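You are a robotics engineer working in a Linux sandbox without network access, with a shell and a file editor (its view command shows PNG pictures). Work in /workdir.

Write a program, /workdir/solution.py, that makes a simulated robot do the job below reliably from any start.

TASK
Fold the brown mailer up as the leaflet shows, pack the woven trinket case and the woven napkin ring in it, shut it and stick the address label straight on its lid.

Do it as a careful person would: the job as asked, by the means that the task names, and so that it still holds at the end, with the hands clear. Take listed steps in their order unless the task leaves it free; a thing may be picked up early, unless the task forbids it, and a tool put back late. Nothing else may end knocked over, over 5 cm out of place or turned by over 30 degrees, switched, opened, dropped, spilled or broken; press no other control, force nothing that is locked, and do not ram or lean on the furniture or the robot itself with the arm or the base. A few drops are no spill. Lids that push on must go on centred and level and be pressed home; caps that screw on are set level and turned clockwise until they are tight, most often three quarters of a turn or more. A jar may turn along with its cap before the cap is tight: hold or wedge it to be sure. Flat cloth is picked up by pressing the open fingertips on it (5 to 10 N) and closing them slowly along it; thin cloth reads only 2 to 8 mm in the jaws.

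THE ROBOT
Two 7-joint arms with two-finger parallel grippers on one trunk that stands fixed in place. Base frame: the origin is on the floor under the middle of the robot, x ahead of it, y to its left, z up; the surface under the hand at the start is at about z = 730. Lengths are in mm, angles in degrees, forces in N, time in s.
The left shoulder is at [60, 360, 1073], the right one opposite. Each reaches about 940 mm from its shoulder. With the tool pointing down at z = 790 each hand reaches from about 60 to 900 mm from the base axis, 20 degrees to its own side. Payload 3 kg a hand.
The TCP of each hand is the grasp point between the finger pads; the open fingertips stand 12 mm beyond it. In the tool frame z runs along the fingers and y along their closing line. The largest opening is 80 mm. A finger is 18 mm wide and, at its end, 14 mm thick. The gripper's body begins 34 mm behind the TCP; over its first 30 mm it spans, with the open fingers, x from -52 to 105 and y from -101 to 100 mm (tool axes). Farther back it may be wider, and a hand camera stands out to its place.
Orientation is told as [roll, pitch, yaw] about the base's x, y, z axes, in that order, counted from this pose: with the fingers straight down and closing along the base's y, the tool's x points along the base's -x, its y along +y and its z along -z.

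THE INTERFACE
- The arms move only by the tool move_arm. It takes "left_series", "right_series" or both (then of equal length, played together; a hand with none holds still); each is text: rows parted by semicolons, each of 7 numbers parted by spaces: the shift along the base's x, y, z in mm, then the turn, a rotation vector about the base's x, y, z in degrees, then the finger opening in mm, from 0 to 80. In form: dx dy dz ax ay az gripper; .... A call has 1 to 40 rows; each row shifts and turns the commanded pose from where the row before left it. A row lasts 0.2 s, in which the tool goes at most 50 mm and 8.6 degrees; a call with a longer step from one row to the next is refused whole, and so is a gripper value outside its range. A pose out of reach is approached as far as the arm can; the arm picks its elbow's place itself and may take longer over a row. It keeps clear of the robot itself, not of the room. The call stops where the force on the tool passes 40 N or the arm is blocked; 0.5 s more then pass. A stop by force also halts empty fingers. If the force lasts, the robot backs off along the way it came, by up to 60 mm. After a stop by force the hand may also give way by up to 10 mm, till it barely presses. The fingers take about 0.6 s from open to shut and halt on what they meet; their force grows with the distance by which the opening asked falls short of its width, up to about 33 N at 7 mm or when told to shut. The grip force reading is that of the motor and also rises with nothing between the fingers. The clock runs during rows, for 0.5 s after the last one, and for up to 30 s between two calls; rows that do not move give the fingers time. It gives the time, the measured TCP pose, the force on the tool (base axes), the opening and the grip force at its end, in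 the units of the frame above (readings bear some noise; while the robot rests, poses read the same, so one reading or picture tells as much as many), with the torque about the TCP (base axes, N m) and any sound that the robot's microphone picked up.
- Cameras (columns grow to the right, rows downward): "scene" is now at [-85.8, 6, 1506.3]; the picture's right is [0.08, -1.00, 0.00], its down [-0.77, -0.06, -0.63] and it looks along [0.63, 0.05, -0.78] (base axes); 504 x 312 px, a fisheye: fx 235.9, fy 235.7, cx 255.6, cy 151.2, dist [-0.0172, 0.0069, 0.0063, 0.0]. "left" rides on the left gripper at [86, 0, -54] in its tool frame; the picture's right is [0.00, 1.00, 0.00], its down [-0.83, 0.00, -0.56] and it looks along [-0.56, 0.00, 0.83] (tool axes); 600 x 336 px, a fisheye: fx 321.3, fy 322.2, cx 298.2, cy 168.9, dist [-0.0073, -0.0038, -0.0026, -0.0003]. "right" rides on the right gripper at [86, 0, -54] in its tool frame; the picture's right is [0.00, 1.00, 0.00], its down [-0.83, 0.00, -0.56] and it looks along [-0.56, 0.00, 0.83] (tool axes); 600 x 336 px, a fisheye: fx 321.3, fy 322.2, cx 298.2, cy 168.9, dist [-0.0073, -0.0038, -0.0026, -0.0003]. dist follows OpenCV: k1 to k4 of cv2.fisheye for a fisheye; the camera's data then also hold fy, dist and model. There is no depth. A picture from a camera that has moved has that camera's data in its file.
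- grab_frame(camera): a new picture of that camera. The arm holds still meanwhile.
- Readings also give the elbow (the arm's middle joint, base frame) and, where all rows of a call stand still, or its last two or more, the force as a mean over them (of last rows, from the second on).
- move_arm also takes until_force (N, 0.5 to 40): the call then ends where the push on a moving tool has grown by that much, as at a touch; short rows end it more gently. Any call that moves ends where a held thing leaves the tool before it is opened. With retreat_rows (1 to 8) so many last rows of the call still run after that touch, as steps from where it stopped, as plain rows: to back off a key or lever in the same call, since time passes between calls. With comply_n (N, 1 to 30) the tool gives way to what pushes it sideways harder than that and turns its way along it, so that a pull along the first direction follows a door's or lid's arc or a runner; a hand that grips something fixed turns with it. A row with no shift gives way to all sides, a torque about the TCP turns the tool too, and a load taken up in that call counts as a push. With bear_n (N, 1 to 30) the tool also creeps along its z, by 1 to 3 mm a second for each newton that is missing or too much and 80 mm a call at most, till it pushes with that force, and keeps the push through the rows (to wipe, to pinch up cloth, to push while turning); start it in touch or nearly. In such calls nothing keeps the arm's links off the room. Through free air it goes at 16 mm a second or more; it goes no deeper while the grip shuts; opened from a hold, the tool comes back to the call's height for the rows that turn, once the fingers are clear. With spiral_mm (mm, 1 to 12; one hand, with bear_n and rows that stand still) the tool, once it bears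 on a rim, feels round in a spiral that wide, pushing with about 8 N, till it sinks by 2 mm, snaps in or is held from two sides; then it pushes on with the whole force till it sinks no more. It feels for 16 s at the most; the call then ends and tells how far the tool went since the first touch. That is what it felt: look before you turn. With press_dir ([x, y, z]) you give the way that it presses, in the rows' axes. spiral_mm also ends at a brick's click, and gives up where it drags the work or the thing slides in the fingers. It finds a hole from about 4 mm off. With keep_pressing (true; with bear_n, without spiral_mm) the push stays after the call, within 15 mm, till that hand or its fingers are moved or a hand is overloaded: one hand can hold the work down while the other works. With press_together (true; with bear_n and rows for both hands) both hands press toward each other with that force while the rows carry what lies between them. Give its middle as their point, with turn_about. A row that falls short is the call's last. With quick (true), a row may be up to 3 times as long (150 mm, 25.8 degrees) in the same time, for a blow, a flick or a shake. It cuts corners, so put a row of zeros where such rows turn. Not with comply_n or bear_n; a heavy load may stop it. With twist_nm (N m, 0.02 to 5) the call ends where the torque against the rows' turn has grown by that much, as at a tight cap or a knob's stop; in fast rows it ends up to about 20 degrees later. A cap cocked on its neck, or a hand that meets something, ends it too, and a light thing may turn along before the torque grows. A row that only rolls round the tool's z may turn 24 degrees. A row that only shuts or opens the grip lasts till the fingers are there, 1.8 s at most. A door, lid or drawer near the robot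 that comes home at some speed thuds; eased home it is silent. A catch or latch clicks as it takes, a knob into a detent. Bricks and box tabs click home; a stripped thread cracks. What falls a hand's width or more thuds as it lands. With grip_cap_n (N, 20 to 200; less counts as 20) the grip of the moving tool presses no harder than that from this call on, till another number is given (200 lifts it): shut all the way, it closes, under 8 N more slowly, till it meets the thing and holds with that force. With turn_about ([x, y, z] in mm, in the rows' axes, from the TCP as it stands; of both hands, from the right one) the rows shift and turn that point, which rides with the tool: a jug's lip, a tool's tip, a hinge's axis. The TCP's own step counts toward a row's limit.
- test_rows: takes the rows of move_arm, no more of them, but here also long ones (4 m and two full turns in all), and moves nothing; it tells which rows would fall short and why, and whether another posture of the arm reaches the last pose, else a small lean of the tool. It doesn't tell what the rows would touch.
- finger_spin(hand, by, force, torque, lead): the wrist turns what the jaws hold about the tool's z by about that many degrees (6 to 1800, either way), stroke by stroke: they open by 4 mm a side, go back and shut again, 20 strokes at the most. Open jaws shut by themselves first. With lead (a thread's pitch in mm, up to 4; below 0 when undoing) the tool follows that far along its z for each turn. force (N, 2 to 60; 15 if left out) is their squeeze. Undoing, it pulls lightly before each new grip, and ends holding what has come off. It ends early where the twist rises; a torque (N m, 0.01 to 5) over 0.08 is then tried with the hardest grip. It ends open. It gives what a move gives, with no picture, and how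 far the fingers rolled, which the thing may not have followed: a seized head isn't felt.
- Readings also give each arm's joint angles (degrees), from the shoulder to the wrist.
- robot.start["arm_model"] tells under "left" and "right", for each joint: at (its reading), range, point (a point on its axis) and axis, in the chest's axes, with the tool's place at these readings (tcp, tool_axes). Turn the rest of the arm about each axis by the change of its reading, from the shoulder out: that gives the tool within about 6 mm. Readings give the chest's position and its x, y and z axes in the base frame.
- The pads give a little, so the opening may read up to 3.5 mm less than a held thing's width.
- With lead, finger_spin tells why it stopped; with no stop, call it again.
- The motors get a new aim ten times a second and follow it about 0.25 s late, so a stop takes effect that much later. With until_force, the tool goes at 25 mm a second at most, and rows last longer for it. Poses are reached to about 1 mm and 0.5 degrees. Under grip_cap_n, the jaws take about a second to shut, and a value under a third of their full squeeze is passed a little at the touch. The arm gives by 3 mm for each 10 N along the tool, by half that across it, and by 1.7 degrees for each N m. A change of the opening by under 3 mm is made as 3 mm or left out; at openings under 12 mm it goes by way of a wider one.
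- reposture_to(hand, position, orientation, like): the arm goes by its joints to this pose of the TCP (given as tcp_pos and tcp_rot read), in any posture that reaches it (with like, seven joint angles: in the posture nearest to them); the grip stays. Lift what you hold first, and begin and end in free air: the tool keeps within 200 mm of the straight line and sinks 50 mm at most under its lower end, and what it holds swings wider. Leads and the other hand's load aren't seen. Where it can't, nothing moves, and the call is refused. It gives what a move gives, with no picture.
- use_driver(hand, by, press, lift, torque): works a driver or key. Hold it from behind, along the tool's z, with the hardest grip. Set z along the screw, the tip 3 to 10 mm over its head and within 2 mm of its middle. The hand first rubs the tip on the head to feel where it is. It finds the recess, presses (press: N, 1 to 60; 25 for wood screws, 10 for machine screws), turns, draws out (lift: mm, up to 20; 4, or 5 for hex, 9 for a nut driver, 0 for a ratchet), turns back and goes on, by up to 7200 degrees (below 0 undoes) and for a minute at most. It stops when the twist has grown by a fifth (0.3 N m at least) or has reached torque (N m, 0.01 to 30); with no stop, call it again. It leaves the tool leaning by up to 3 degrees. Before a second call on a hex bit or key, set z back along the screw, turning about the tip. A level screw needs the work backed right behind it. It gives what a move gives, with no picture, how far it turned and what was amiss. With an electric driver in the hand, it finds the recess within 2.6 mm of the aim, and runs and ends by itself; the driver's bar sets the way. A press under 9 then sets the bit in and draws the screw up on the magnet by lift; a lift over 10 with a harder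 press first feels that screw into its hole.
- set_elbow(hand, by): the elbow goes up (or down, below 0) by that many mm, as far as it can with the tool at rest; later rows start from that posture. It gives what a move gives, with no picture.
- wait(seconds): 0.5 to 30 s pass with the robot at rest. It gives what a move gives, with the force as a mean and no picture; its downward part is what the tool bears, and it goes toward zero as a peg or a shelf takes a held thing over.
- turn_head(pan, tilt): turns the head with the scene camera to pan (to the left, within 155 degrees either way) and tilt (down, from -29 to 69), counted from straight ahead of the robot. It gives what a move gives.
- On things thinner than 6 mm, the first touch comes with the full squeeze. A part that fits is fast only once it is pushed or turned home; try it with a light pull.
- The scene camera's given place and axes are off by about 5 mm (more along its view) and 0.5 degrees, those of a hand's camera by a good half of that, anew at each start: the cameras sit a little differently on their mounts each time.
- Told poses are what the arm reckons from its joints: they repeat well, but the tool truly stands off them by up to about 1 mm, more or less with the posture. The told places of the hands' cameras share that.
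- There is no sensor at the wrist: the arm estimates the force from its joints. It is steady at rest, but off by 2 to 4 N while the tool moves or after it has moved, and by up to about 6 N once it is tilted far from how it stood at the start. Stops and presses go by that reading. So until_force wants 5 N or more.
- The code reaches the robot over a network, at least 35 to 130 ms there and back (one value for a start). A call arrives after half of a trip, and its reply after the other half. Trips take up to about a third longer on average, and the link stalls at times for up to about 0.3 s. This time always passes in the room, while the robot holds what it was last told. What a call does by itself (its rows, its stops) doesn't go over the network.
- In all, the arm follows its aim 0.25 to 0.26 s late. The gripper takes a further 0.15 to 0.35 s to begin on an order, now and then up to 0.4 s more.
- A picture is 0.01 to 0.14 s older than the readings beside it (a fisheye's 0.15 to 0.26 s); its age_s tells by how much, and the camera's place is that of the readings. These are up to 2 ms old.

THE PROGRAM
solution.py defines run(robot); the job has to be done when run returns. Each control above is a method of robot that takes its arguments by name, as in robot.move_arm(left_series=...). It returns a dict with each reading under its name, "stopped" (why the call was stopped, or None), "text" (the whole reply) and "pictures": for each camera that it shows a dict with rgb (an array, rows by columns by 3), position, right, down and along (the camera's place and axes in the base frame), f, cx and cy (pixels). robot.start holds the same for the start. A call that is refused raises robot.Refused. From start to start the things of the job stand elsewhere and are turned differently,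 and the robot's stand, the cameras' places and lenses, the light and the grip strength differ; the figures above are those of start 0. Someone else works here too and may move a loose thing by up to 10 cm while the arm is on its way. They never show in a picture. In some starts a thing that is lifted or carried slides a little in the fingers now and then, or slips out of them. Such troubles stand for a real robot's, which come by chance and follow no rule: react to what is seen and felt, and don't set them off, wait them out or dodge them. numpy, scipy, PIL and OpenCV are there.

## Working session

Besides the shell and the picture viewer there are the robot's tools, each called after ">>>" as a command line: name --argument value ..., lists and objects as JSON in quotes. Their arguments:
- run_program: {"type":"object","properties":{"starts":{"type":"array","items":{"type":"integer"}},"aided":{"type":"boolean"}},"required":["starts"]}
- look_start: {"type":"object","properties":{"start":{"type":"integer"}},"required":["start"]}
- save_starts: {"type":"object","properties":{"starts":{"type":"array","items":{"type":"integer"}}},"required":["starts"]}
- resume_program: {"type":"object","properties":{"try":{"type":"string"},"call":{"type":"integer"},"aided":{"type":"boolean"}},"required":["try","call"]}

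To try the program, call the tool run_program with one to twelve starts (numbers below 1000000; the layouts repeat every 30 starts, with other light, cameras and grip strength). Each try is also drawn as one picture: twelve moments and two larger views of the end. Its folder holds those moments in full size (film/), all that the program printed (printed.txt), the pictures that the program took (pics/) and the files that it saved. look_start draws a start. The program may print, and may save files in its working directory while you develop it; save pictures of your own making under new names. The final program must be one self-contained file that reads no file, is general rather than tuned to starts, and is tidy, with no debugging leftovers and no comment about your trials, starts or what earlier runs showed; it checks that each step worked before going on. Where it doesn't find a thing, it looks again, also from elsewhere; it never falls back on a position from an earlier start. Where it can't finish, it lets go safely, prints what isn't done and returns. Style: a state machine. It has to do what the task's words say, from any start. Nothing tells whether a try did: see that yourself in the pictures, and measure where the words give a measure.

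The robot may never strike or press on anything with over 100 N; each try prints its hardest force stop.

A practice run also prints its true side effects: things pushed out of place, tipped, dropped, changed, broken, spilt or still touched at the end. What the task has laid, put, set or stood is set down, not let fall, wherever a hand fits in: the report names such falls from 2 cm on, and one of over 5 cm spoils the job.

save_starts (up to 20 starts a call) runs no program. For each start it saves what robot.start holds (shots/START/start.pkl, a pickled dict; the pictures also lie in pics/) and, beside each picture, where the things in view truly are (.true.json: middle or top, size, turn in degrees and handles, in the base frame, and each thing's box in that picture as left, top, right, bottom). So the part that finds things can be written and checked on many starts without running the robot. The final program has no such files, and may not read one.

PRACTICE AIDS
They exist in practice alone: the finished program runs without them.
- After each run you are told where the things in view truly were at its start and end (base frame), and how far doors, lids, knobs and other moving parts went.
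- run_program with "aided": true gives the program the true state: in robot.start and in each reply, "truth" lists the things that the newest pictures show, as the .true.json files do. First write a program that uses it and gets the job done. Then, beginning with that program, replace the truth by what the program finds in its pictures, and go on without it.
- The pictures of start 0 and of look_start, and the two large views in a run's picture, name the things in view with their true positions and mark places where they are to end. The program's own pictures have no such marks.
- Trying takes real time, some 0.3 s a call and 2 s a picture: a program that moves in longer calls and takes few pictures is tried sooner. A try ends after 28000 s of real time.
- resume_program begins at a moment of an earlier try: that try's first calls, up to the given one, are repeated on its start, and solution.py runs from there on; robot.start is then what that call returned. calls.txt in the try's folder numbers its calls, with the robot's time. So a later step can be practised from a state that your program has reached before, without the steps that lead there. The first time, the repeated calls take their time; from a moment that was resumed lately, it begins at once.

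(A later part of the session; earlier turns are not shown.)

>>> run_program --starts '[62,52,37,42,43,45]' --aided true

```text
start 62: the program ran to its end; ended at 757 s after 419 calls; force stops 0; side effects: none; picture: runs/086_start62/film.png
truly, at the start (base frame, mm): brown mailer middle [386.0, -5.0, 731.0], turned -50.0 degrees; woven trinket case middle [605.0, 313.0, 741.0], turned 91.0 degrees; brown mailer inside top [389.0, -3.0, 733.0], turned -50.0 degrees; woven napkin ring middle [492.0, 381.0, 740.0], turned 28.0 degrees; address label middle [525.0, -267.0, 805.0], turned -61.0 degrees; label feeder middle [563.0, -246.0, 767.0], turned -61.0 degrees; brown mailer right inner wall middle [506.0, -146.0, 731.0], turned to -0.0 degrees (shut 90.0, open 0.0); brown mailer right wall top middle [485.0, -122.0, 731.0], turned to -0.0 degrees (shut 90.0, open 0.0); leaflet middle [773.0, 57.0, 863.0], turned -91.0 degrees; brown mailer right back ear middle [518.0, -40.0, 731.0], turned to 0.0 degrees (shut 90.0, open 0.0); brown mailer tuck flap middle [563.0, 146.0, 731.0], turned to -0.0 degrees (shut 90.0, open 0.0); brown mailer right outer wall middle [465.0, -98.0, 731.0], turned to -0.0 degrees (shut 90.0, open 0.0); brown mailer left lid wing middle [440.0, 176.0, 731.0], turned to 0.0 degrees (shut 90.0, open 0.0); brown mailer right lid wing middle [573.0, 20.0, 731.0], turned to 0.0 degrees (shut 90.0, open 0.0); brown mailer right front ear middle [399.0, -142.0, 731.0], turned to -0.0 degrees (shut 90.0, open 0.0); brown mailer lid middle [506.0, 98.0, 731.0], turned to -0.0 degrees (shut 90.0, open 0.0)
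truly, at the end (base frame, mm): address label middle [493.0, 190.0, 788.0], turned -90.0 degrees; brown mailer left wall top middle [490.0, 309.0, 789.0], turned to 90.1 degrees (shut 90.0, open 0.0); brown mailer left outer wall middle [490.0, 312.0, 760.0], turned to 89.5 degrees (shut 90.0, open 0.0); brown mailer left lid wing middle [491.0, 300.0, 766.0], turned to 91.1 degrees (shut 90.0, open 0.0); brown mailer left inner wall middle [490.0, 305.0, 761.0], turned to 89.2 degrees (shut 90.0, open 0.0); label feeder middle [563.0, -246.0, 767.0], turned -61.0 degrees; brown mailer lid middle [489.0, 219.0, 786.0], turned to 91.5 degrees (shut 90.0, open 0.0); brown mailer back wall middle [540.0, 219.0, 760.0], turned to 91.2 degrees (shut 90.0, open 0.0); brown mailer tuck flap middle [440.0, 219.0, 759.0], turned to 88.0 degrees (shut 90.0, open 0.0); brown mailer front wall middle [437.0, 219.0, 760.0], turned to 89.3 degrees (shut 90.0, open 0.0); brown mailer right wall top middle [489.0, 129.0, 788.0], turned to 91.6 degrees (shut 90.0, open 0.0); brown mailer right lid wing middle [490.0, 136.0, 765.0], turned to 89.1 degrees (shut 90.0, open 0.0); brown mailer right inner wall middle [489.0, 132.0, 761.0], turned to 87.7 degrees (shut 90.0, open 0.0); brown mailer right outer wall middle [489.0, 125.0, 760.0], turned to 89.5 degrees (shut 90.0, open 0.0)
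truly, parts that move: brown mailer right inner wall turns from 90 (shut) to 0 (open) degrees: -0 at the start, -0 to 111.3 on the way, 87.7 at the end; brown mailer right wall top turns from 90 (shut) to 0 (open) degrees: -0 at the start, -0 to 98.2 on the way, 91.6 at the end; brown mailer right back ear turns from 90 (shut) to 0 (open) degrees: 0 at the start, -0.4 to 148 on the way, 89.4 at the end; brown mailer tuck flap turns from 90 (shut) to 0 (open) degrees: -0 at the start, -0 to 132.9 on the way, 88 at the end; brown mailer right outer wall turns from 90 (shut) to 0 (open) degrees: -0 at the start, -0.1 to 90.5 on the way, 89.5 at the end; brown mailer left lid wing turns from 90 (shut) to 0 (open) degrees: 0 at the start, -1.3 to 172 on the way, 91.1 at the end; brown mailer right lid wing turns from 90 (shut) to 0 (open) degrees: 0 at the start, -0.2 to 172 on the way, 89.1 at the end; brown mailer right front ear turns from 90 (shut) to 0 (open) degrees: -0 at the start, -0 to 155 on the way, 89.4 at the end

start 52: the program ran to its end; ended at 683 s after 407 calls; force stops 0; side effects: none; picture: runs/086_start52/film.png
truly, at the start (base frame, mm): brown mailer middle [379.0, 125.0, 731.0], turned -85.0 degrees; woven trinket case middle [579.0, 410.0, 741.0], turned -10.0 degrees; brown mailer inside top [383.0, 126.0, 733.0], turned -85.0 degrees; woven napkin ring middle [618.0, 302.0, 740.0], turned -169.0 degrees; address label middle [494.0, -205.0, 805.0], turned -109.0 degrees; leaflet middle [839.0, 14.0, 863.0], turned -85.0 degrees; brown mailer left inner wall middle [364.0, 309.0, 731.0], turned to -0.0 degrees (shut 90.0, open 0.0); brown mailer left wall top middle [366.0, 279.0, 731.0], turned to -0.0 degrees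 (shut 90.0, open 0.0); brown mailer right lid wing middle [545.0, 36.0, 731.0], turned to 0.0 degrees (shut 90.0, open 0.0); brown mailer left outer wall middle [369.0, 247.0, 731.0], turned to -0.0 degrees (shut 90.0, open 0.0); brown mailer left back ear middle [448.0, 244.0, 731.0], turned to 0.0 degrees (shut 90.0, open 0.0); brown mailer tuck flap middle [611.0, 144.0, 731.0], turned to -0.0 degrees (shut 90.0, open 0.0); brown mailer left front ear middle [291.0, 231.0, 731.0], turned to -0.0 degrees (shut 90.0, open 0.0); brown mailer left lid wing middle [528.0, 240.0, 731.0], turned to 0.0 degrees (shut 90.0, open 0.0); label feeder middle [535.0, -219.0, 767.0], turned -109.0 degrees; brown mailer lid middle [536.0, 138.0, 731.0], turned to -0.0 degrees (shut 90.0, open 0.0)
truly, at the end (base frame, mm): address label middle [564.0, 109.0, 788.0], turned -89.0 degrees; brown mailer left wall top middle [557.0, 225.0, 789.0], turned to 90.1 degrees (shut 90.0, open 0.0); label feeder middle [534.0, -218.0, 767.0], turned -109.0 degrees; brown mailer left outer wall middle [557.0, 228.0, 760.0], turned to 89.5 degrees (shut 90.0, open 0.0); brown mailer left lid wing middle [559.0, 216.0, 766.0], turned to 91.5 degrees (shut 90.0, open 0.0); brown mailer left inner wall middle [557.0, 221.0, 761.0], turned to 89.2 degrees (shut 90.0, open 0.0); brown mailer lid middle [559.0, 134.0, 786.0], turned to 91.5 degrees (shut 90.0, open 0.0); brown mailer front wall middle [506.0, 134.0, 760.0], turned to 89.3 degrees (shut 90.0, open 0.0); brown mailer tuck flap middle [509.0, 134.0, 759.0], turned to 88.1 degrees (shut 90.0, open 0.0); brown mailer back wall middle [609.0, 135.0, 760.0], turned to 91.2 degrees (shut 90.0, open 0.0)
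truly, parts that move: brown mailer left inner wall turns from 90 (shut) to 0 (open) degrees: -0 at the start, -0 to 122.5 on the way, 89.2 at the end; brown mailer left wall top turns from 90 (shut) to 0 (open) degrees: -0 at the start, -0 to 92.7 on the way, 90.1 at the end; brown mailer right lid wing turns from 90 (shut) to 0 (open) degrees: 0 at the start, -1 to 172 on the way, 94.8 at the end; brown mailer left outer wall turns from 90 (shut) to 0 (open) degrees: -0 at the start, -2.4 to 90.5 on the way, 89.5 at the end; brown mailer left back ear turns from 90 (shut) to 0 (open) degrees: 0 at the start, -1.1 to 148.7 on the way, 89.4 at the end; brown mailer tuck flap turns from 90 (shut) to 0 (open) degrees: -0 at the start, -0 to 125.6 on the way, 88.1 at the end; brown mailer left front ear turns from 90 (shut) to 0 (open) degrees: -0 at the start, -0 to 151.6 on the way, 89.4 at the end; brown mailer left lid wing turns from 90 (shut) to 0 (open) degrees: 0 at the start, -0.5 to 172 on the way, 91.5 at the end

start 37: the program ran to its end; ended at 654 s after 394 calls; force stops 0; side effects: none; picture: runs/086_start37/film.png
truly, at the start (base frame, mm): brown mailer middle [469.0, -28.0, 731.0], turned -87.0 degrees; woven trinket case middle [650.0, 278.0, 741.0], turned 180.0 degrees; brown mailer inside top [473.0, -27.0, 733.0], turned -87.0 degrees; woven napkin ring middle [660.0, 369.0, 740.0], turned 125.0 degrees; address label middle [711.0, -253.0, 805.0], turned -53.0 degrees; label feeder middle [745.0, -227.0, 767.0], turned -53.0 degrees; brown mailer right lid wing middle [634.0, -121.0, 731.0], turned to 0.0 degrees (shut 90.0, open 0.0); brown mailer right back ear middle [554.0, -135.0, 731.0], turned to 0.0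 degrees (shut 90.0, open 0.0); brown mailer right inner wall middle [480.0, -212.0, 731.0], turned to 0.0 degrees (shut 90.0, open 0.0); brown mailer right wall top middle [478.0, -181.0, 731.0], turned to -0.0 degrees (shut 90.0, open 0.0); brown mailer right outer wall middle [476.0, -149.0, 731.0], turned to -0.0 degrees (shut 90.0, open 0.0); brown mailer lid middle [627.0, -19.0, 731.0], turned to -0.0 degrees (shut 90.0, open 0.0); brown mailer back wall middle [549.0, -23.0, 731.0], turned to -0.0 degrees (shut 90.0, open 0.0); brown mailer tuck flap middle [702.0, -15.0, 731.0], turned to -0.0 degrees (shut 90.0, open 0.0); brown mailer left inner wall middle [459.0, 157.0, 731.0], turned to 0.0 degrees (shut 90.0, open 0.0); brown mailer right front ear middle [397.0, -144.0, 731.0], turned to -0.0 degrees (shut 90.0, open 0.0)
truly, at the end (base frame, mm): address label middle [501.0, 56.0, 788.0], turned -89.0 degrees; brown mailer left wall top middle [496.0, 172.0, 789.0], turned to 90.2 degrees (shut 90.0, open 0.0); brown mailer left outer wall middle [496.0, 175.0, 760.0], turned to 89.5 degrees (shut 90.0, open 0.0); brown mailer left inner wall middle [496.0, 168.0, 761.0], turned to 89.1 degrees (shut 90.0, open 0.0); label feeder middle [745.0, -227.0, 767.0], turned -53.0 degrees; brown mailer lid middle [498.0, 82.0, 786.0], turned to 91.5 degrees (shut 90.0, open 0.0); brown mailer back wall middle [548.0, 82.0, 760.0], turned to 91.2 degrees (shut 90.0, open 0.0); brown mailer front wall middle [445.0, 81.0, 760.0], turned to 89.3 degrees (shut 90.0, open 0.0); brown mailer tuck flap middle [448.0, 81.0, 759.0], turned to 88.0 degrees (shut 90.0, open 0.0)
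truly, parts that move: brown mailer right lid wing turns from 90 (shut) to 0 (open) degrees: 0 at the start, 0 to 172 on the way, 91.1 at the end; brown mailer right back ear turns from 90 (shut) to 0 (open) degrees: 0 at the start, -0.1 to 147.8 on the way, 89.4 at the end; brown mailer right inner wall turns from 90 (shut) to 0 (open) degrees: 0 at the start, 0 to 112.4 on the way, 87 at the end; brown mailer right wall top turns from 90 (shut) to 0 (open) degrees: -0 at the start, -0 to 98 on the way, 92.3 at the end; brown mailer right outer wall turns from 90 (shut) to 0 (open) degrees: -0 at the start, -0 to 90.5 on the way, 89.5 at the end; brown mailer lid turns from 90 (shut) to 0 (open) degrees: -0 at the start, -1.9 to 91.5 on the way, 91.5 at the end; brown mailer back wall turns from 90 (shut) to 0 (open) degrees: -0 at the start, -0 to 138.5 on the way, 91.2 at the end; brown mailer tuck flap turns from 90 (shut) to 0 (open) degrees: -0 at the start, -0.4 to 125.3 on the way, 88 at the end

start 42: the program ran to its end; ended at 719 s after 444 calls; force stops 0; side effects: none; picture: runs/086_start42/film.png
truly, at the start (base frame, mm): brown mailer middle [509.0, 83.0, 731.0], turned 164.0 degrees; woven trinket case middle [654.0, 246.0, 741.0], turned -92.0 degrees; brown mailer inside top [508.0, 79.0, 733.0], turned 164.0 degrees; woven napkin ring middle [568.0, 240.0, 740.0], turned -71.0 degrees; address label middle [641.0, -255.0, 805.0], turned -115.0 degrees; label feeder middle [679.0, -273.0, 767.0], turned -115.0 degrees; brown mailer left lid wing middle [564.0, -98.0, 731.0], turned to 0.0 degrees (shut 90.0, open 0.0); brown mailer tuck flap middle [444.0, -141.0, 731.0], turned to -0.0 degrees (shut 90.0, open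 0.0); brown mailer left back ear middle [595.0, -24.0, 731.0], turned to 0.0 degrees (shut 90.0, open 0.0); brown mailer lid middle [465.0, -69.0, 731.0], turned to -0.0 degrees (shut 90.0, open 0.0); brown mailer back wall middle [487.0, 6.0, 731.0], turned to -0.0 degrees (shut 90.0, open 0.0); brown mailer left wall top middle [657.0, 40.0, 731.0], turned to -0.0 degrees (shut 90.0, open 0.0); brown mailer left outer wall middle [626.0, 49.0, 731.0], turned to -0.0 degrees (shut 90.0, open 0.0); brown mailer left inner wall middle [687.0, 31.0, 731.0], turned to -0.0 degrees (shut 90.0, open 0.0); brown mailer front wall middle [532.0, 160.0, 731.0], turned to 0.0 degrees (shut 90.0, open 0.0); brown mailer right lid wing middle [366.0, -41.0, 731.0], turned to 0.0 degrees (shut 90.0, open 0.0)
truly, at the end (base frame, mm): address label middle [456.0, 43.0, 788.0], turned -89.0 degrees; label feeder middle [679.0, -273.0, 767.0], turned -115.0 degrees; brown mailer left wall top middle [448.0, 155.0, 789.0], turned to 88.7 degrees (shut 90.0, open 0.0); brown mailer left outer wall middle [448.0, 158.0, 760.0], turned to 89.5 degrees (shut 90.0, open 0.0); brown mailer left inner wall middle [448.0, 151.0, 761.0], turned to 90.6 degrees (shut 90.0, open 0.0); brown mailer lid middle [449.0, 65.0, 786.0], turned to 91.5 degrees (shut 90.0, open 0.0)
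truly, parts that move: brown mailer left lid wing turns from 90 (shut) to 0 (open) degrees: 0 at the start, -0.5 to 172 on the way, 91.7 at the end; brown mailer tuck flap turns from 90 (shut) to 0 (open) degrees: -0 at the start, -0 to 128.1 on the way, 88.1 at the end; brown mailer left back ear turns from 90 (shut) to 0 (open) degrees: 0 at the start, -1.7 to 146.1 on the way, 89.4 at the end; brown mailer lid turns from 90 (shut) to 0 (open) degrees: -0 at the start, -1.9 to 91.5 on the way, 91.5 at the end; brown mailer back wall turns from 90 (shut) to 0 (open) degrees: -0 at the start, -0 to 138.7 on the way, 91.2 at the end; brown mailer left wall top turns from 90 (shut) to 0 (open) degrees: -0 at the start, -0 to 89.2 on the way, 88.7 at the end; brown mailer left outer wall turns from 90 (shut) to 0 (open) degrees: -0 at the start, -2.2 to 90.5 on the way, 89.5 at the end; brown mailer left inner wall turns from 90 (shut) to 0 (open) degrees: -0 at the start, -0 to 115.2 on the way, 90.6 at the end

start 43: the program ran to its end; ended at 296 s after 221 calls; force stops 0; side effects: none; picture: runs/086_start43/film.png
truly, at the start (base frame, mm): brown mailer middle [552.0, 26.0, 731.0], turned 3.0 degrees; woven trinket case middle [578.0, 342.0, 741.0], turned -22.0 degrees; brown mailer inside top [552.0, 30.0, 733.0], turned 3.0 degrees; woven napkin ring middle [394.0, 310.0, 740.0], turned -106.0 degrees; address label middle [665.0, -166.0, 805.0], turned -93.0 degrees; brown mailer left front ear middle [444.0, -59.0, 731.0], turned to -0.0 degrees (shut 90.0, open 0.0); brown mailer front wall middle [557.0, -54.0, 731.0], turned to 0.0 degrees (shut 90.0, open 0.0); brown mailer left outer wall middle [430.0, 19.0, 731.0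], turned to -0.0 degrees (shut 90.0, open 0.0); brown mailer tuck flap middle [538.0, 259.0, 731.0], turned to -0.0 degrees (shut 90.0, open 0.0); brown mailer left wall top middle [398.0, 17.0, 731.0], turned to -0.0 degrees (shut 90.0, open 0.0); brown mailer left inner wall middle [367.0, 15.0, 731.0], turned to -0.0 degrees (shut 90.0, open 0.0); brown mailer right lid wing middle [645.0, 191.0, 731.0], turned to 0.0 degrees (shut 90.0, open 0.0); brown mailer lid middle [542.0, 184.0, 731.0], turned to -0.0 degrees (shut 90.0, open 0.0); brown mailer left back ear middle [435.0, 98.0, 731.0], turned to 0.0 degrees (shut 90.0, open 0.0); brown mailer back wall middle [547.0, 106.0, 731.0], turned to -0.0 degrees (shut 90.0, open 0.0); brown mailer right front ear middle [669.0, -46.0, 731.0], turned to -0.0 degrees (shut 90.0, open 0.0)
truly, at the end (base frame, mm): brown mailer middle [429.0, 52.0, 732.0], turned -51.0 degrees; woven trinket case middle [578.0, 342.0, 741.0], turned -22.0 degrees; brown mailer inside top [432.0, 55.0, 733.0], turned -51.0 degrees; woven napkin ring middle [509.0, 419.0, 740.0], turned -98.0 degrees; address label middle [665.0, -166.0, 805.0], turned -93.0 degrees; brown mailer left lid wing middle [488.0, 232.0, 732.0], turned to 0.0 degrees (shut 90.0, open 0.0); brown mailer tuck flap middle [611.0, 199.0, 732.0], turned to -0.0 degrees (shut 90.0, open 0.0); brown mailer left back ear middle [420.0, 189.0, 732.0], turned to 0.2 degrees (shut 90.0, open 0.0); brown mailer lid middle [553.0, 152.0, 732.0], turned to 0.0 degrees (shut 90.0, open 0.0); label feeder middle [708.0, -168.0, 767.0], turned -93.0 degrees; brown mailer left inner wall middle [313.0, 196.0, 732.0], turned to 0.0 degrees (shut 90.0, open 0.0); brown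 mailer left wall top middle [333.0, 172.0, 732.0], turned to 0.1 degrees (shut 90.0, open 0.0); brown mailer left outer wall middle [353.0, 147.0, 732.0], turned to 0.0 degrees (shut 90.0, open 0.0); brown mailer back wall middle [492.0, 103.0, 731.0], turned to -0.0 degrees (shut 90.0, open 0.0)
truly, parts that move: brown mailer left front ear turns from 90 (shut) to 0 (open) degrees: -0 at the start, -0 to -0 on the way, 0 at the end; brown mailer front wall turns from 90 (shut) to 0 (open) degrees: 0 at the start, 0 to 0 on the way, -0 at the end; brown mailer left outer wall turns from 90 (shut) to 0 (open) degrees: -0 at the start, -0.1 to -0 on the way, 0 at the end; brown mailer tuck flap turns from 90 (shut) to 0 (open) degrees: -0 at the start, -0 to -0 on the way, -0 at the end; brown mailer left wall top turns from 90 (shut) to 0 (open) degrees: -0 at the start, -0 to 0.1 on the way, 0.1 at the end; brown mailer left inner wall turns from 90 (shut) to 0 (open) degrees: -0 at the start, -0 to -0 on the way, 0 at the end; brown mailer right lid wing turns from 90 (shut) to 0 (open) degrees: 0 at the start, 0 to 0 on the way, 0 at the end; brown mailer lid turns from 90 (shut) to 0 (open) degrees: -0 at the start, -0 to -0 on the way, 0 at the end

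start 45: the program ran to its end; ended at 840 s after 513 calls; force stops 0; side effects: none; picture: runs/086_start45/film.png
truly, at the start (base frame, mm): brown mailer middle [509.0, -19.0, 731.0], turned 63.0 degrees; woven trinket case middle [516.0, 403.0, 741.0], turned -109.0 degrees; brown mailer inside top [506.0, -17.0, 733.0], turned 63.0 degrees; woven napkin ring middle [384.0, 353.0, 740.0], turned 18.0 degrees; address label middle [602.0, -240.0, 805.0], turned -85.0 degrees; label feeder middle [645.0, -237.0, 767.0], turned -85.0 degrees; brown mailer left front ear middle [528.0, -154.0, 731.0], turned to -0.0 degrees (shut 90.0, open 0.0); brown mailer front wall middle [580.0, -55.0, 731.0], turned to 0.0 degrees (shut 90.0, open 0.0); leaflet middle [846.0, -4.0, 863.0], turned -91.0 degrees; brown mailer left outer wall middle [454.0, -127.0, 731.0], turned to -0.0 degrees (shut 90.0, open 0.0); brown mailer left wall top middle [439.0, -155.0, 731.0], turned to -0.0 degrees (shut 90.0, open 0.0); brown mailer right front ear middle [631.0, 46.0, 731.0], turned to -0.0 degrees (shut 90.0, open 0.0); brown mailer left inner wall middle [425.0, -183.0, 731.0], turned to -0.0 degrees (shut 90.0, open 0.0); brown mailer right inner wall middle [594.0, 146.0, 731.0], turned to -0.0 degrees (shut 90.0, open 0.0); brown mailer right wall top middle [580.0, 118.0, 731.0], turned to -0.0 degrees (shut 90.0, open 0.0); brown mailer right outer wall middle [565.0, 90.0, 731.0], turned to -0.0 degrees (shut 90.0, open 0.0)
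truly, at the end (base frame, mm): address label middle [514.0, 147.0, 788.0], turned -91.0 degrees; brown mailer left wall top middle [514.0, 259.0, 788.0], turned to 90.6 degrees (shut 90.0, open 0.0); brown mailer left outer wall middle [514.0, 262.0, 760.0], turned to 89.5 degrees (shut 90.0, open 0.0); brown mailer left inner wall middle [514.0, 255.0, 761.0], turned to 88.7 degrees (shut 90.0, open 0.0); label feeder middle [645.0, -237.0, 767.0], turned -85.0 degrees; brown mailer lid middle [514.0, 168.0, 786.0], turned to 91.5 degrees (shut 90.0, open 0.0); brown mailer back wall middle [564.0, 168.0, 760.0], turned to 91.2 degrees (shut 90.0, open 0.0); brown mailer front wall middle [462.0, 169.0, 760.0], turned to 89.3 degrees (shut 90.0, open 0.0); brown mailer tuck flap middle [465.0, 169.0, 759.0], turned to 88.0 degrees (shut 90.0, open 0.0); brown mailer right wall top middle [513.0, 78.0, 788.0], turned to 92.4 degrees (shut 90.0, open 0.0); brown mailer right inner wall middle [513.0, 82.0, 761.0], turned to 86.8 degrees (shut 90.0, open 0.0); brown mailer right outer wall middle [512.0, 75.0, 760.0], turned to 89.5 degrees (shut 90.0, open 0.0)
truly, parts that move: brown mailer left front ear turns from 90 (shut) to 0 (open) degrees: -0 at the start, -0 to 155.7 on the way, 89.4 at the end; brown mailer front wall turns from 90 (shut) to 0 (open) degrees: 0 at the start, -0.1 to 90.1 on the way, 89.3 at the end; brown mailer left outer wall turns from 90 (shut) to 0 (open) degrees: -0 at the start, -2.5 to 90.6 on the way, 89.5 at the end; brown mailer left wall top turns from 90 (shut) to 0 (open) degrees: -0 at the start, -0 to 92.3 on the way, 90.6 at the end; brown mailer right front ear turns from 90 (shut) to 0 (open) degrees: -0 at the start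, -0 to 153.4 on the way, 89.4 at the end; brown mailer left inner wall turns from 90 (shut) to 0 (open) degrees: -0 at the start, -0 to 113.9 on the way, 88.7 at the end; brown mailer right inner wall turns from 90 (shut) to 0 (open) degrees: -0 at the start, -0 to 109.6 on the way, 86.8 at the end; brown mailer right wall top turns from 90 (shut) to 0 (open) degrees: -0 at the start, -0.2 to 98.2 on the way, 92.4 at the end
```

```bash
cd /workdir; fin/S 086 200; grep -E "^==|fit|holds|skim|[a-z_]+: " runs/086_start43/log.txt | cut -c1-200 | head -120
```

```text
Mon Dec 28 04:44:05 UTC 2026
## runs/086_start37
The mailer is packed and labelled.
END t654 label[501,56,788,-89,3] mailer[497,82,731,-89,0] Lwing=92 Ltop=90 lid=92 Rwing=91 Rtop=92 tuck=88 ring[491,31,743,131,0] case[489,110,744,165,0]
## runs/086_start42
The mailer is packed and labelled.
END t719 label[456,43,788,-89,3] mailer[449,65,731,-90,0] Lwing=92 Ltop=89 lid=92 Rwing=92 Rtop=91 tuck=88 ring[444,18,743,-52,0] case[439,96,744,-92,0]
## runs/086_start43
Not done: folding the mailer up, packing, shutting the lid, sticking the label on
END t296 label[665,-166,805,-93,0] mailer[429,52,732,-51,0] ring[509,419,740,-98,0] case[578,342,741,-22,0]
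## runs/086_start45
The mailer is packed and labelled.
END t840 label[514,147,788,-91,3] mailer[513,168,731,-91,0] Lwing=92 Ltop=91 lid=92 Rwing=96 Rtop=92 tuck=88 ring[505,119,743,18,0] case[503,203,744,-107,0]
## runs/086_start52
The mailer is packed and labelled.
END t683 label[564,109,788,-89,3] mailer[558,134,731,-89,0] Lwing=92 Ltop=90 lid=92 Rwing=95 Rtop=91 tuck=88 ring[552,85,743,-153,0] case[548,163,744,66,0]
## runs/086_start62
The mailer is packed and labelled.
END t757 label[493,190,788,-90,3] mailer[489,219,731,-90,0] Lwing=91 Ltop=90 lid=92 Rwing=89 Rtop=92 tuck=88 ring[484,164,743,40,0] case[484,247,744,90,0]
== survey call 0 t0 cpu1 [  6   0   0 125   0  55   5] [ 28  -2   7 129   0  53  35]
   fit 6 BLANK ['scene'] q0.98 [552.2  27.2   3.7] moved [-3.   2.9  0.7] err [0.2 1.2 0.7]
   fit 6 LABEL ['scene'] q1.00 [ 665.5 -164.6  -94.8] moved [ 0.7 -1.4  1.2] err [-1.5  0.4 -1.8]
== calibrate call 6 t9 cpu1 [ -18  -10    8  138    2   52 -101] [ -18  -10    8  138    2   52 -101]
   fit 15 BLANK ['left', 'left'] q0.78 [554.9  26.8   3.4] moved [ 2.6 -0.6 -0.3] err [2.9 0.7 0.4] [ 0.1  3.1  1.2 -0.2 -0.1 -0.1] [ 0.1  3.1  1.2 -0.2 -0.1 -0.1]
   fit 15 BLANK ['right', 'right'] q0.94 [550.4  26.2   3.7] moved [-1.9 -0.9 -0.1] err [-1.6  0.3  0.7] [-1.7 -1.   3.3  0.   0.1  0.1] [-1.7 -1.   3.3  0.   0.1  0.1]
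   fit 15 LABEL ['left'] q0.00 [ 665.5 -164.6  -94.8] moved [0. 0. 0.] err [-1.5  0.4 -1.8]
   fit 15 LABEL ['right'] q0.96 [ 665.5 -166.6  -92.6] moved [2.  0.1 2.2] err [0.6 0.5 0.4]
   fit 15 LABEL ['left'] q0.98 [ 668.  -165.1  -93.9] moved [0.3 2.5 0.9] err [-1.1  2.9 -0.9]
   fit 15 LABEL ['right'] q0.88 [ 665.1 -165.8  -93.1] moved [ 1.3 -0.4  1.7] err [-0.2  0.  -0.1]
== make_room call 15 t22 cpu3 [ -4 -20  22 154  10  45   9] [ 30  -5   7 140   1  45  36]
== bring_to_brink call 28 t40 cpu4 [-28  12  16 146  -8  23  -5] [ 30  -5   7 140   1  45  36]
   holds {-1: (array([1., 1.]), array([240.,   0.])), 1: (array([-1., -1.]), array([0., 0.]))} 10
   fit 33 BLANK ['left', 'right'] q0.77 [551.1  26.2   3.5] moved [-3.8 -0.4  0.1] err [-0.9  0.2  0.5]
35 t50 skim l[-116.1,709.2,2.5] g0.0 F[-1,0,0] r[57.1,391.7,1.9] g0.0 F[0,-1,1] |   J[[14,53,8,88,-10,39,-4],[37,27,4,143,-10,10,-40]]
   skim [2.5 1.9] [0. 0.] False
36 t52 skim l[-113.9,706.6,1.3] g0.0 F[-1,0,1] r[54.3,394.8,1.4] g0.0 F[0,-2,1] |   J[[14,53,8,89,-10,39,-3],[37,28,4,142,-10,10,-40]]
   skim [1.3 1.4] [-0.2  0.2] False
37 t52 skim l[-106.4,700.6,0.7] g0.0 F[-1,1,0] r[47.7,400.9,0.8] g0.0 F[1,-1,1] |   J[[15,52,8,90,-10,39,-2],[37,28,4,141,-10,11,-40]]
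   skim [0.7 0.8] [-0.2  0.1] False
38 t54 skim l[-110.6,681.5,1.7] g0.0 F[0,2,0] r[43.3,381.2,1.1] g0.0 F[-2,-1,1] | mailer[534,28,731,4,0]  J[[15,50,8,96,-10,36,-2],[39,28,4,143,-10,10,-37]]
   skim [1.7 1.1] [0.1 0.3] False
39 t55 skim l[-113.6,658.8,0.9] g0.0 F[0,2,-1] r[39.7,358.6,1.2] g0.0 F[0,0,0] | mailer[511,31,731,3,0]  J[[15,47,8,101,-10,33,-1],[42,26,3,145,-10,8,-35]]
   skim [0.9 1.2] [-0.2  0.4] False
40 t57 skim l[-117.2,635.5,1.3] g0.0 F[0,0,-1] r[36.6,335.4,1.3] g0.0 F[1,0,0] | mailer[487,34,732,3,0]  J[[15,44,8,107,-11,30,0],[45,26,3,148,-11,7,-32]]
   skim [1.3 1.3] [0.  0.4] False
41 t58 skim l[-121.1,612.8,1.0] g0.0 F[0,1,0] r[33.3,312.7,1.5] g0.0 F[-1,-1,0] | mailer[464,36,732,3,0]  J[[15,41,7,112,-11,27,1],[48,25,2,150,-11,6,-29]]
   skim [1.  1.5] [-0.   0.4] False
42 t60 skim l[-99.1,616.0,1.0] g0.0 F[-1,0,2] r[11.4,298.3,1.1] g0.0 F[0,0,2] | mailer[457,42,732,-3,0]  J[[17,43,8,110,-11,29,3],[51,26,2,148,-10,7,-26]]
   skim [1.  1.1] [0.1 0.2] False
   fit 46 BLANK ['left', 'right'] q0.84 [456.2  41.8  -3.4] moved [-2.1  1.5  1.3] err [-0.8 -0.3 -0.4]
== make_room call 46 t63 cpu6 [ 14  26  11 112  -7  44  -1] [ 47  -4   9 154   1  30 -34]
== bring_to_brink call 46 t63 cpu6 [ 14  26  11 112  -7  44  -1] [ 47  -4   9 154   1  30 -34]
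   holds {-1: (array([-1.,  1.]), array([165.,   0.])), 1: (array([ 1., -1.]), array([75., 24.]))} 5
   fit 52 BLANK ['left', 'right'] q0.63 [455.7  41.5  -3.3] moved [-0.4 -0.3  0.1] err [-1.2 -0.6 -0.3]
54 t74 skim l[-127.2,296.2,2.3] g0.0 F[0,-1,3] r[47.3,610.3,6.2] g0.0 F[1,-1,1] |   J[[40,21,-5,161,-39,-3,-30],[28,43,1,110,-62,19,-78]]
   skim [2.3 2.5] [0. 0.] False
55 t75 skim l[-123.9,298.8,1.0] g0.0 F[-2,0,2] r[43.8,607.4,4.5] g0.0 F[1,0,1] |   J[[40,22,-4,160,-38,-2,-30],[28,43,1,110,-62,19,-78]]
   skim [1.  0.8] [-0.1 -0.2] False
56 t76 skim l[-116.6,304.8,0.7] g0.0 F[-1,-2,1] r[37.4,601.2,5.0] g0.0 F[2,0,1] |   J[[38,22,-2,159,-38,-1,-31],[29,42,1,111,-63,20,-77]]
   skim [0.7 1.3] [0.1 0. ] False
57 t78 skim l[-135.3,316.1,1.3] g0.0 F[0,-1,1] r[56.2,585.7,5.3] g0.0 F[2,1,2] | mailer[453,39,732,-9,0]  J[[35,22,-3,160,-39,-2,-34],[30,40,-1,115,-66,17,-73]]
   skim [1.3 1.6] [ 0.4 -0. ] False
58 t79 skim l[-154.0,329.5,1.4] g0.0 F[0,-2,1] r[73.9,568.6,4.9] g0.0 F[1,0,0] | mailer[451,40,731,-18,0]  J[[31,22,-3,160,-40,-2,-36],[31,38,-4,119,-71,15,-69]]
   skim [1.4 1.2] [ 0.3 -0.3] False
59 t80 skim l[-164.0,336.9,1.4] g0.0 F[1,-1,0] r[82.2,559.9,4.9] g0.0 F[1,-1,1] | mailer[450,41,732,-22,0]  J[[28,22,-3,160,-41,-2,-38],[32,37,-5,121,-73,14,-66]]
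   skim [1.4 1.2] [ 0.2 -0.3] False
   fit 63 BLANK ['left', 'right'] q0.64 [449.4  41.1 -21.8] moved [-2.2 -0.6  2.2] err [-0.6 -0.1  0.2]
== make_room call 63 t83 cpu8 [  9 -18  30 168  19  29 -84] [ 22  15   6 131 -50  23 -93]
== bring_to_brink call 63 t83 cpu8 [  9 -18  30 168  19  29 -84] [ 22  15   6 131 -50  23 -93]
   holds {-1: (array([-1.,  1.]), array([135.,   0.])), 1: (array([ 1., -1.]), array([-105.,    0.]))} 9
   fit 70 BLANK ['left', 'right'] q0.64 [453.2  39.7 -21.7] moved [4.  0.1 0.1] err [ 3.4 -0.   0.3]
72 t98 skim l[-173.4,328.3,2.2] g0.0 F[-2,0,1] r[91.9,572.1,1.9] g0.0 F[0,-1,1] |   J[[33,20,-4,164,-20,-4,-85],[22,38,5,118,-8,24,48]]
   skim [2.2 1.9] [0. 0.] False
73 t99 skim l[-169.6,330.5,1.7] g0.0 F[0,-1,0] r[88.3,569.9,1.6] g0.0 F[1,-2,0] |   J[[33,21,-3,163,-20,-4,-85],[22,38,5,118,-8,24,48]]
   skim [1.7 1.6] [-0.   0.2] False
74 t100 skim l[-160.8,333.6,0.4] g0.0 F[-2,-1,0] r[79.9,566.9,1.6] g0.0 F[0,-1,2] |   J[[34,21,-2,162,-20,-3,-84],[23,39,5,118,-8,24,49]]
   skim [0.4 1.6] [-0.3 -0. ] False
75 t102 skim l[-172.3,335.6,1.3] g0.0 F[0,0,0] r[85.0,551.0,1.2] g0.0 F[0,0,1] | mailer[445,42,732,-23,0]  J[[32,21,-3,162,-20,-4,-85],[24,37,5,121,-8,22,50]]
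   skim [1.3 1.2] [ 0.1 -0.3] False
76 t103 skim l[-187.4,349.9,1.2] g0.0 F[0,-2,-1] r[98.0,528.4,1.5] g0.0 F[2,1,0] | mailer[440,43,732,-31,0]  J[[28,21,-3,162,-22,-3,-88],[22,35,6,127,-10,19,51]]
   skim [1.2 1.5] [ 0.  -0.3] False
77 t105 skim l[-199.9,365.8,1.5] g0.0 F[-3,-2,0] r[106.4,504.6,0.4] g0.0 F[2,0,0] | mailer[435,47,732,-39,0]  J[[24,21,-2,160,-23,-2,-90],[23,32,5,132,-10,16,52]]
   skim [1.5 0.4] [ 0.  -0.5] False
78 t107 skim l[-212.8,383.9,1.4] g0.0 F[-1,-2,0] r[111.9,479.4,1.0] g0.0 F[2,-1,0] | mailer[430,50,732,-47,0]  J[[19,22,0,159,-24,0,-92],[24,30,5,136,-10,14,53]]
   skim [1.4 1. ] [-0.2  0. ] False
79 t108 skim l[-218.5,394.3,1.3] g0.0 F[-1,-2,0] r[113.0,466.6,1.5] g0.0 F[2,0,0] | mailer[429,52,732,-51,0]  J[[16,22,1,157,-24,0,-94],[25,29,5,138,-11,13,54]]
   skim [1.3 1.5] [-0.3  0.1] False
   fit 83 BLANK ['left', 'right'] q0.70 [429.6  53.1 -51.3] moved [-0.8 -3.3  2.6] err [-0.5  1.2 -0.3]
== make_room call 83 t111 cpu9 [   0  -12   24  163   10   28 -121] [ 19   5  11 144  -2  32  46]
== bring_to_brink call 83 t111 cpu9 [   0  -12   24  163   10   28 -121] [ 19   5  11 144  -2  32  46]
   holds {-1: (array([-1.,  1.]), array([210.,   0.])), 1: (array([ 1., -1.]), array([30.,  0.]))} 10
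   fit 88 BLANK ['left', 'right'] q0.51 [430.   53.7 -51.7] moved [-0.2  0.6 -0.4] err [-0.7  1.8 -0.7]
   fit 88 BLANK ['left', 'right'] q0.52 [430.   53.6 -51.7] moved [-3.2  0.6 -0.4] err [-0.7  1.8 -0.7]
== find_blank call 88 t120 cpu10 [ 12 -12  11 164   5  28 -42] [ 11   5  19 143  -4  32 -87]
   fit 94 BLANK ['scene'] q0.99 [429.1  53.3 -51. ] moved [-3.5 -3.3 -0. ] err [-0.9  0.9 -0. ]
== make_room call 94 t127 cpu11 [ -18  -10    8  138    2   52 -101] [ -18  -10    8  138    2   52 -101]
== bring_to_brink call 94 t127 cpu11 [ -18  -10    8  138    2   52 -101] [ -18  -10    8  138    2   52 -101]
   holds {-1: (array([-1.,  1.]), array([210.,   0.])), 1: (array([ 1., -1.]), array([30.,  0.]))} 10
   fit 100 BLANK ['left', 'right'] q0.50 [429.9  53.4 -51.7] moved [ 0.5  0.8 -0.7] err [-0.5  1.6 -0.7]
   fit 100 BLANK ['left', 'right'] q0.51 [429.9  53.4 -51.7] moved [-4.2 -1.3 -0.6] err [-0.5  1.6 -0.7]
== find_blank call 100 t136 cpu12 [ 12 -12  11 164   6  28 -42] [ 20   5  10 143  -2  32 -89]
   fit 106 BLANK ['scene'] q0.99 [429.   53.2 -51.1] moved [-3.5 -3.3 -1.1] err [-0.9  0.8 -0.1]
== make_room call 106 t144 cpu13 [ -18  -10    8  138    2   52 -101] [ -18  -10    8  138    2   52 -101]
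== bring_to_brink call 106 t144 cpu13 [ -18  -10    8  138    2   52 -101] [ -18  -10    8  138    2   52 -101]
   holds {-1: (array([-1.,  1.]), array([210.,   0.])), 1: (array([ 1., -1.]), array([30.,  0.]))} 10
   fit 112 BLANK ['left', 'right'] q0.50 [429.9  53.6 -51.7] moved [ 0.3  0.9 -0.6] err [-0.7  1.7 -0.7]
   fit 112 BLANK ['left', 'right'] q0.50 [429.9  53.5 -51.7] moved [-4.4 -1.2 -0.6] err [-0.6  1.7 -0.7]
== find_blank call 112 t152 cpu15 [ 12 -12  10 164   5  28 -42] [ 20   5  10 143  -2  32 -88]
   fit 118 BLANK ['scene'] q0.99 [429.   53.3 -51.1] moved [-3.6 -3.3 -1.1] err [-1.   0.8 -0.1]
== make_room call 118 t160 cpu15 [ -18  -10    8  138    2   52 -101] [ -15  -10    5  138    1   52 -101]
== bring_to_brink call 118 t160 cpu16 [ -18  -10    8  138    2   52 -101] [ -15  -10    5  138    1   52 -101]
   holds {-1: (array([-1.,  1.]), array([210.,   0.])), 1: (array([ 1., -1.]), array([30.,  0.]))} 10
   fit 124 BLANK ['left', 'right'] q0.51 [429.9  53.4 -51.6] moved [ 0.5  0.8 -0.6] err [-0.6  1.6 -0.6]
   fit 124 BLANK ['left', 'right'] q0.51 [429.9  53.5 -51.6] moved [-4.2 -1.3 -0.6] err [-0.6  1.6 -0.6]
== find_blank call 124 t169 cpu17 [ 11 -12  12 164   5  28 -42] [ 18   5  12 143  -2  32 -88]
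   fit 130 BLANK ['scene'] q0.99 [429.1  53.2 -51. ] moved [-3.5 -3.2 -1. ] err [-0.9  0.9 -0. ]
== make_room call 130 t177 cpu17 [ -17  -10    7  138    1   52 -101] [ -18  -10    8  138    2   52 -101]
== bring_to_brink call 130 t177 cpu18 [ -17  -10    7  138    1   52 -101] [ -18  -10    8  138    2   52 -101]
   holds {-1: (array([-1.,  1.]), array([210.,   0.])), 1: (array([ 1., -1.]), array([30.,  0.]))} 10
   fit 136 BLANK ['left', 'right'] q0.50 [429.9  53.4 -51.7] moved [ 0.3  0.7 -0.7] err [-0.5  1.6 -0.7]
   fit 136 BLANK ['left', 'right'] q0.49 [429.9  53.5 -51.7] moved [-4.4 -1.3 -0.7] err [-0.6  1.6 -0.7]
== find_blank call 136 t185 cpu19 [ 12 -12  10 164   5  28 -42] [ 19   5  11 143  -2  32 -88]
   fit 142 BLANK ['scene'] q0.99 [429.   53.2 -51.1] moved [-3.6 -3.3 -1.1] err [-1.   0.8 -0.1]
== make_room call 142 t193 cpu20 [ -18  -10    8  138    1   52 -101] [ -17  -10    7  138    1   52 -101]
== bring_to_brink call 142 t193 cpu20 [ -18  -10    8  138    1   52 -101] [ -17  -10    7  138    1   52 -101]
   holds {-1: (array([-1.,  1.]), array([210.,   0.])), 1: (array([ 1., -1.]), array([30.,  0.]))} 10
   fit 148 BLANK ['left', 'right'] q0.52 [429.7  53.5 -51.7] moved [ 0.2  0.8 -0.6] err [-0.7  1.5 -0.7]
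   fit 148 BLANK ['left', 'right'] q0.52 [429.7  53.6 -51.7] moved [-4.5 -1.3 -0.6] err [-0.8  1.6 -0.7]
== find_blank call 148 t202 cpu22 [ 12 -12  11 164   5  28 -42] [ 14   5  16 143  -3  32 -87]
   fit 154 BLANK ['scene'] q0.99 [429.   53.3 -51. ] moved [-3.6 -3.2 -1. ] err [-1.   0.9 -0. ]
== make_room call 154 t210 cpu22 [ -18  -10    9  138    2   52 -101] [ -18  -10    8  138    2   52 -101]
== bring_to_brink call 154 t210 cpu22 [ -18  -10    9  138    2   52 -101] [ -18  -10    8  138    2   52 -101]
   holds {-1: (array([-1.,  1.]), array([210.,   0.])), 1: (array([ 1., -1.]), array([30.,  0.]))} 10
   fit 160 BLANK ['left', 'right'] q0.49 [429.8  53.4 -51.7] moved [ 0.5  0.7 -0.6] err [-0.5  1.5 -0.7]
   fit 160 BLANK ['left', 'right'] q0.49 [429.8  53.4 -51.7] moved [-4.3 -1.4 -0.6] err [-0.6  1.5 -0.7]
== find_blank call 160 t218 cpu24 [ 13 -12  10 164   5  28 -42] [ 13   5  17 143  -2  32 -88]
   fit 166 BLANK ['scene'] q0.99 [429.1  53.3 -51.1] moved [-3.5 -3.3 -0.1] err [-1.   0.9 -0.1]
== make_room call 166 t226 cpu24 [ -19  -10    9  138    2   52 -101] [ -16  -10    6  138    1   52 -101]
== bring_to_brink call 166 t226 cpu24 [ -19  -10    9  138    2   52 -101] [ -16  -10    6  138    1   52 -101]
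```

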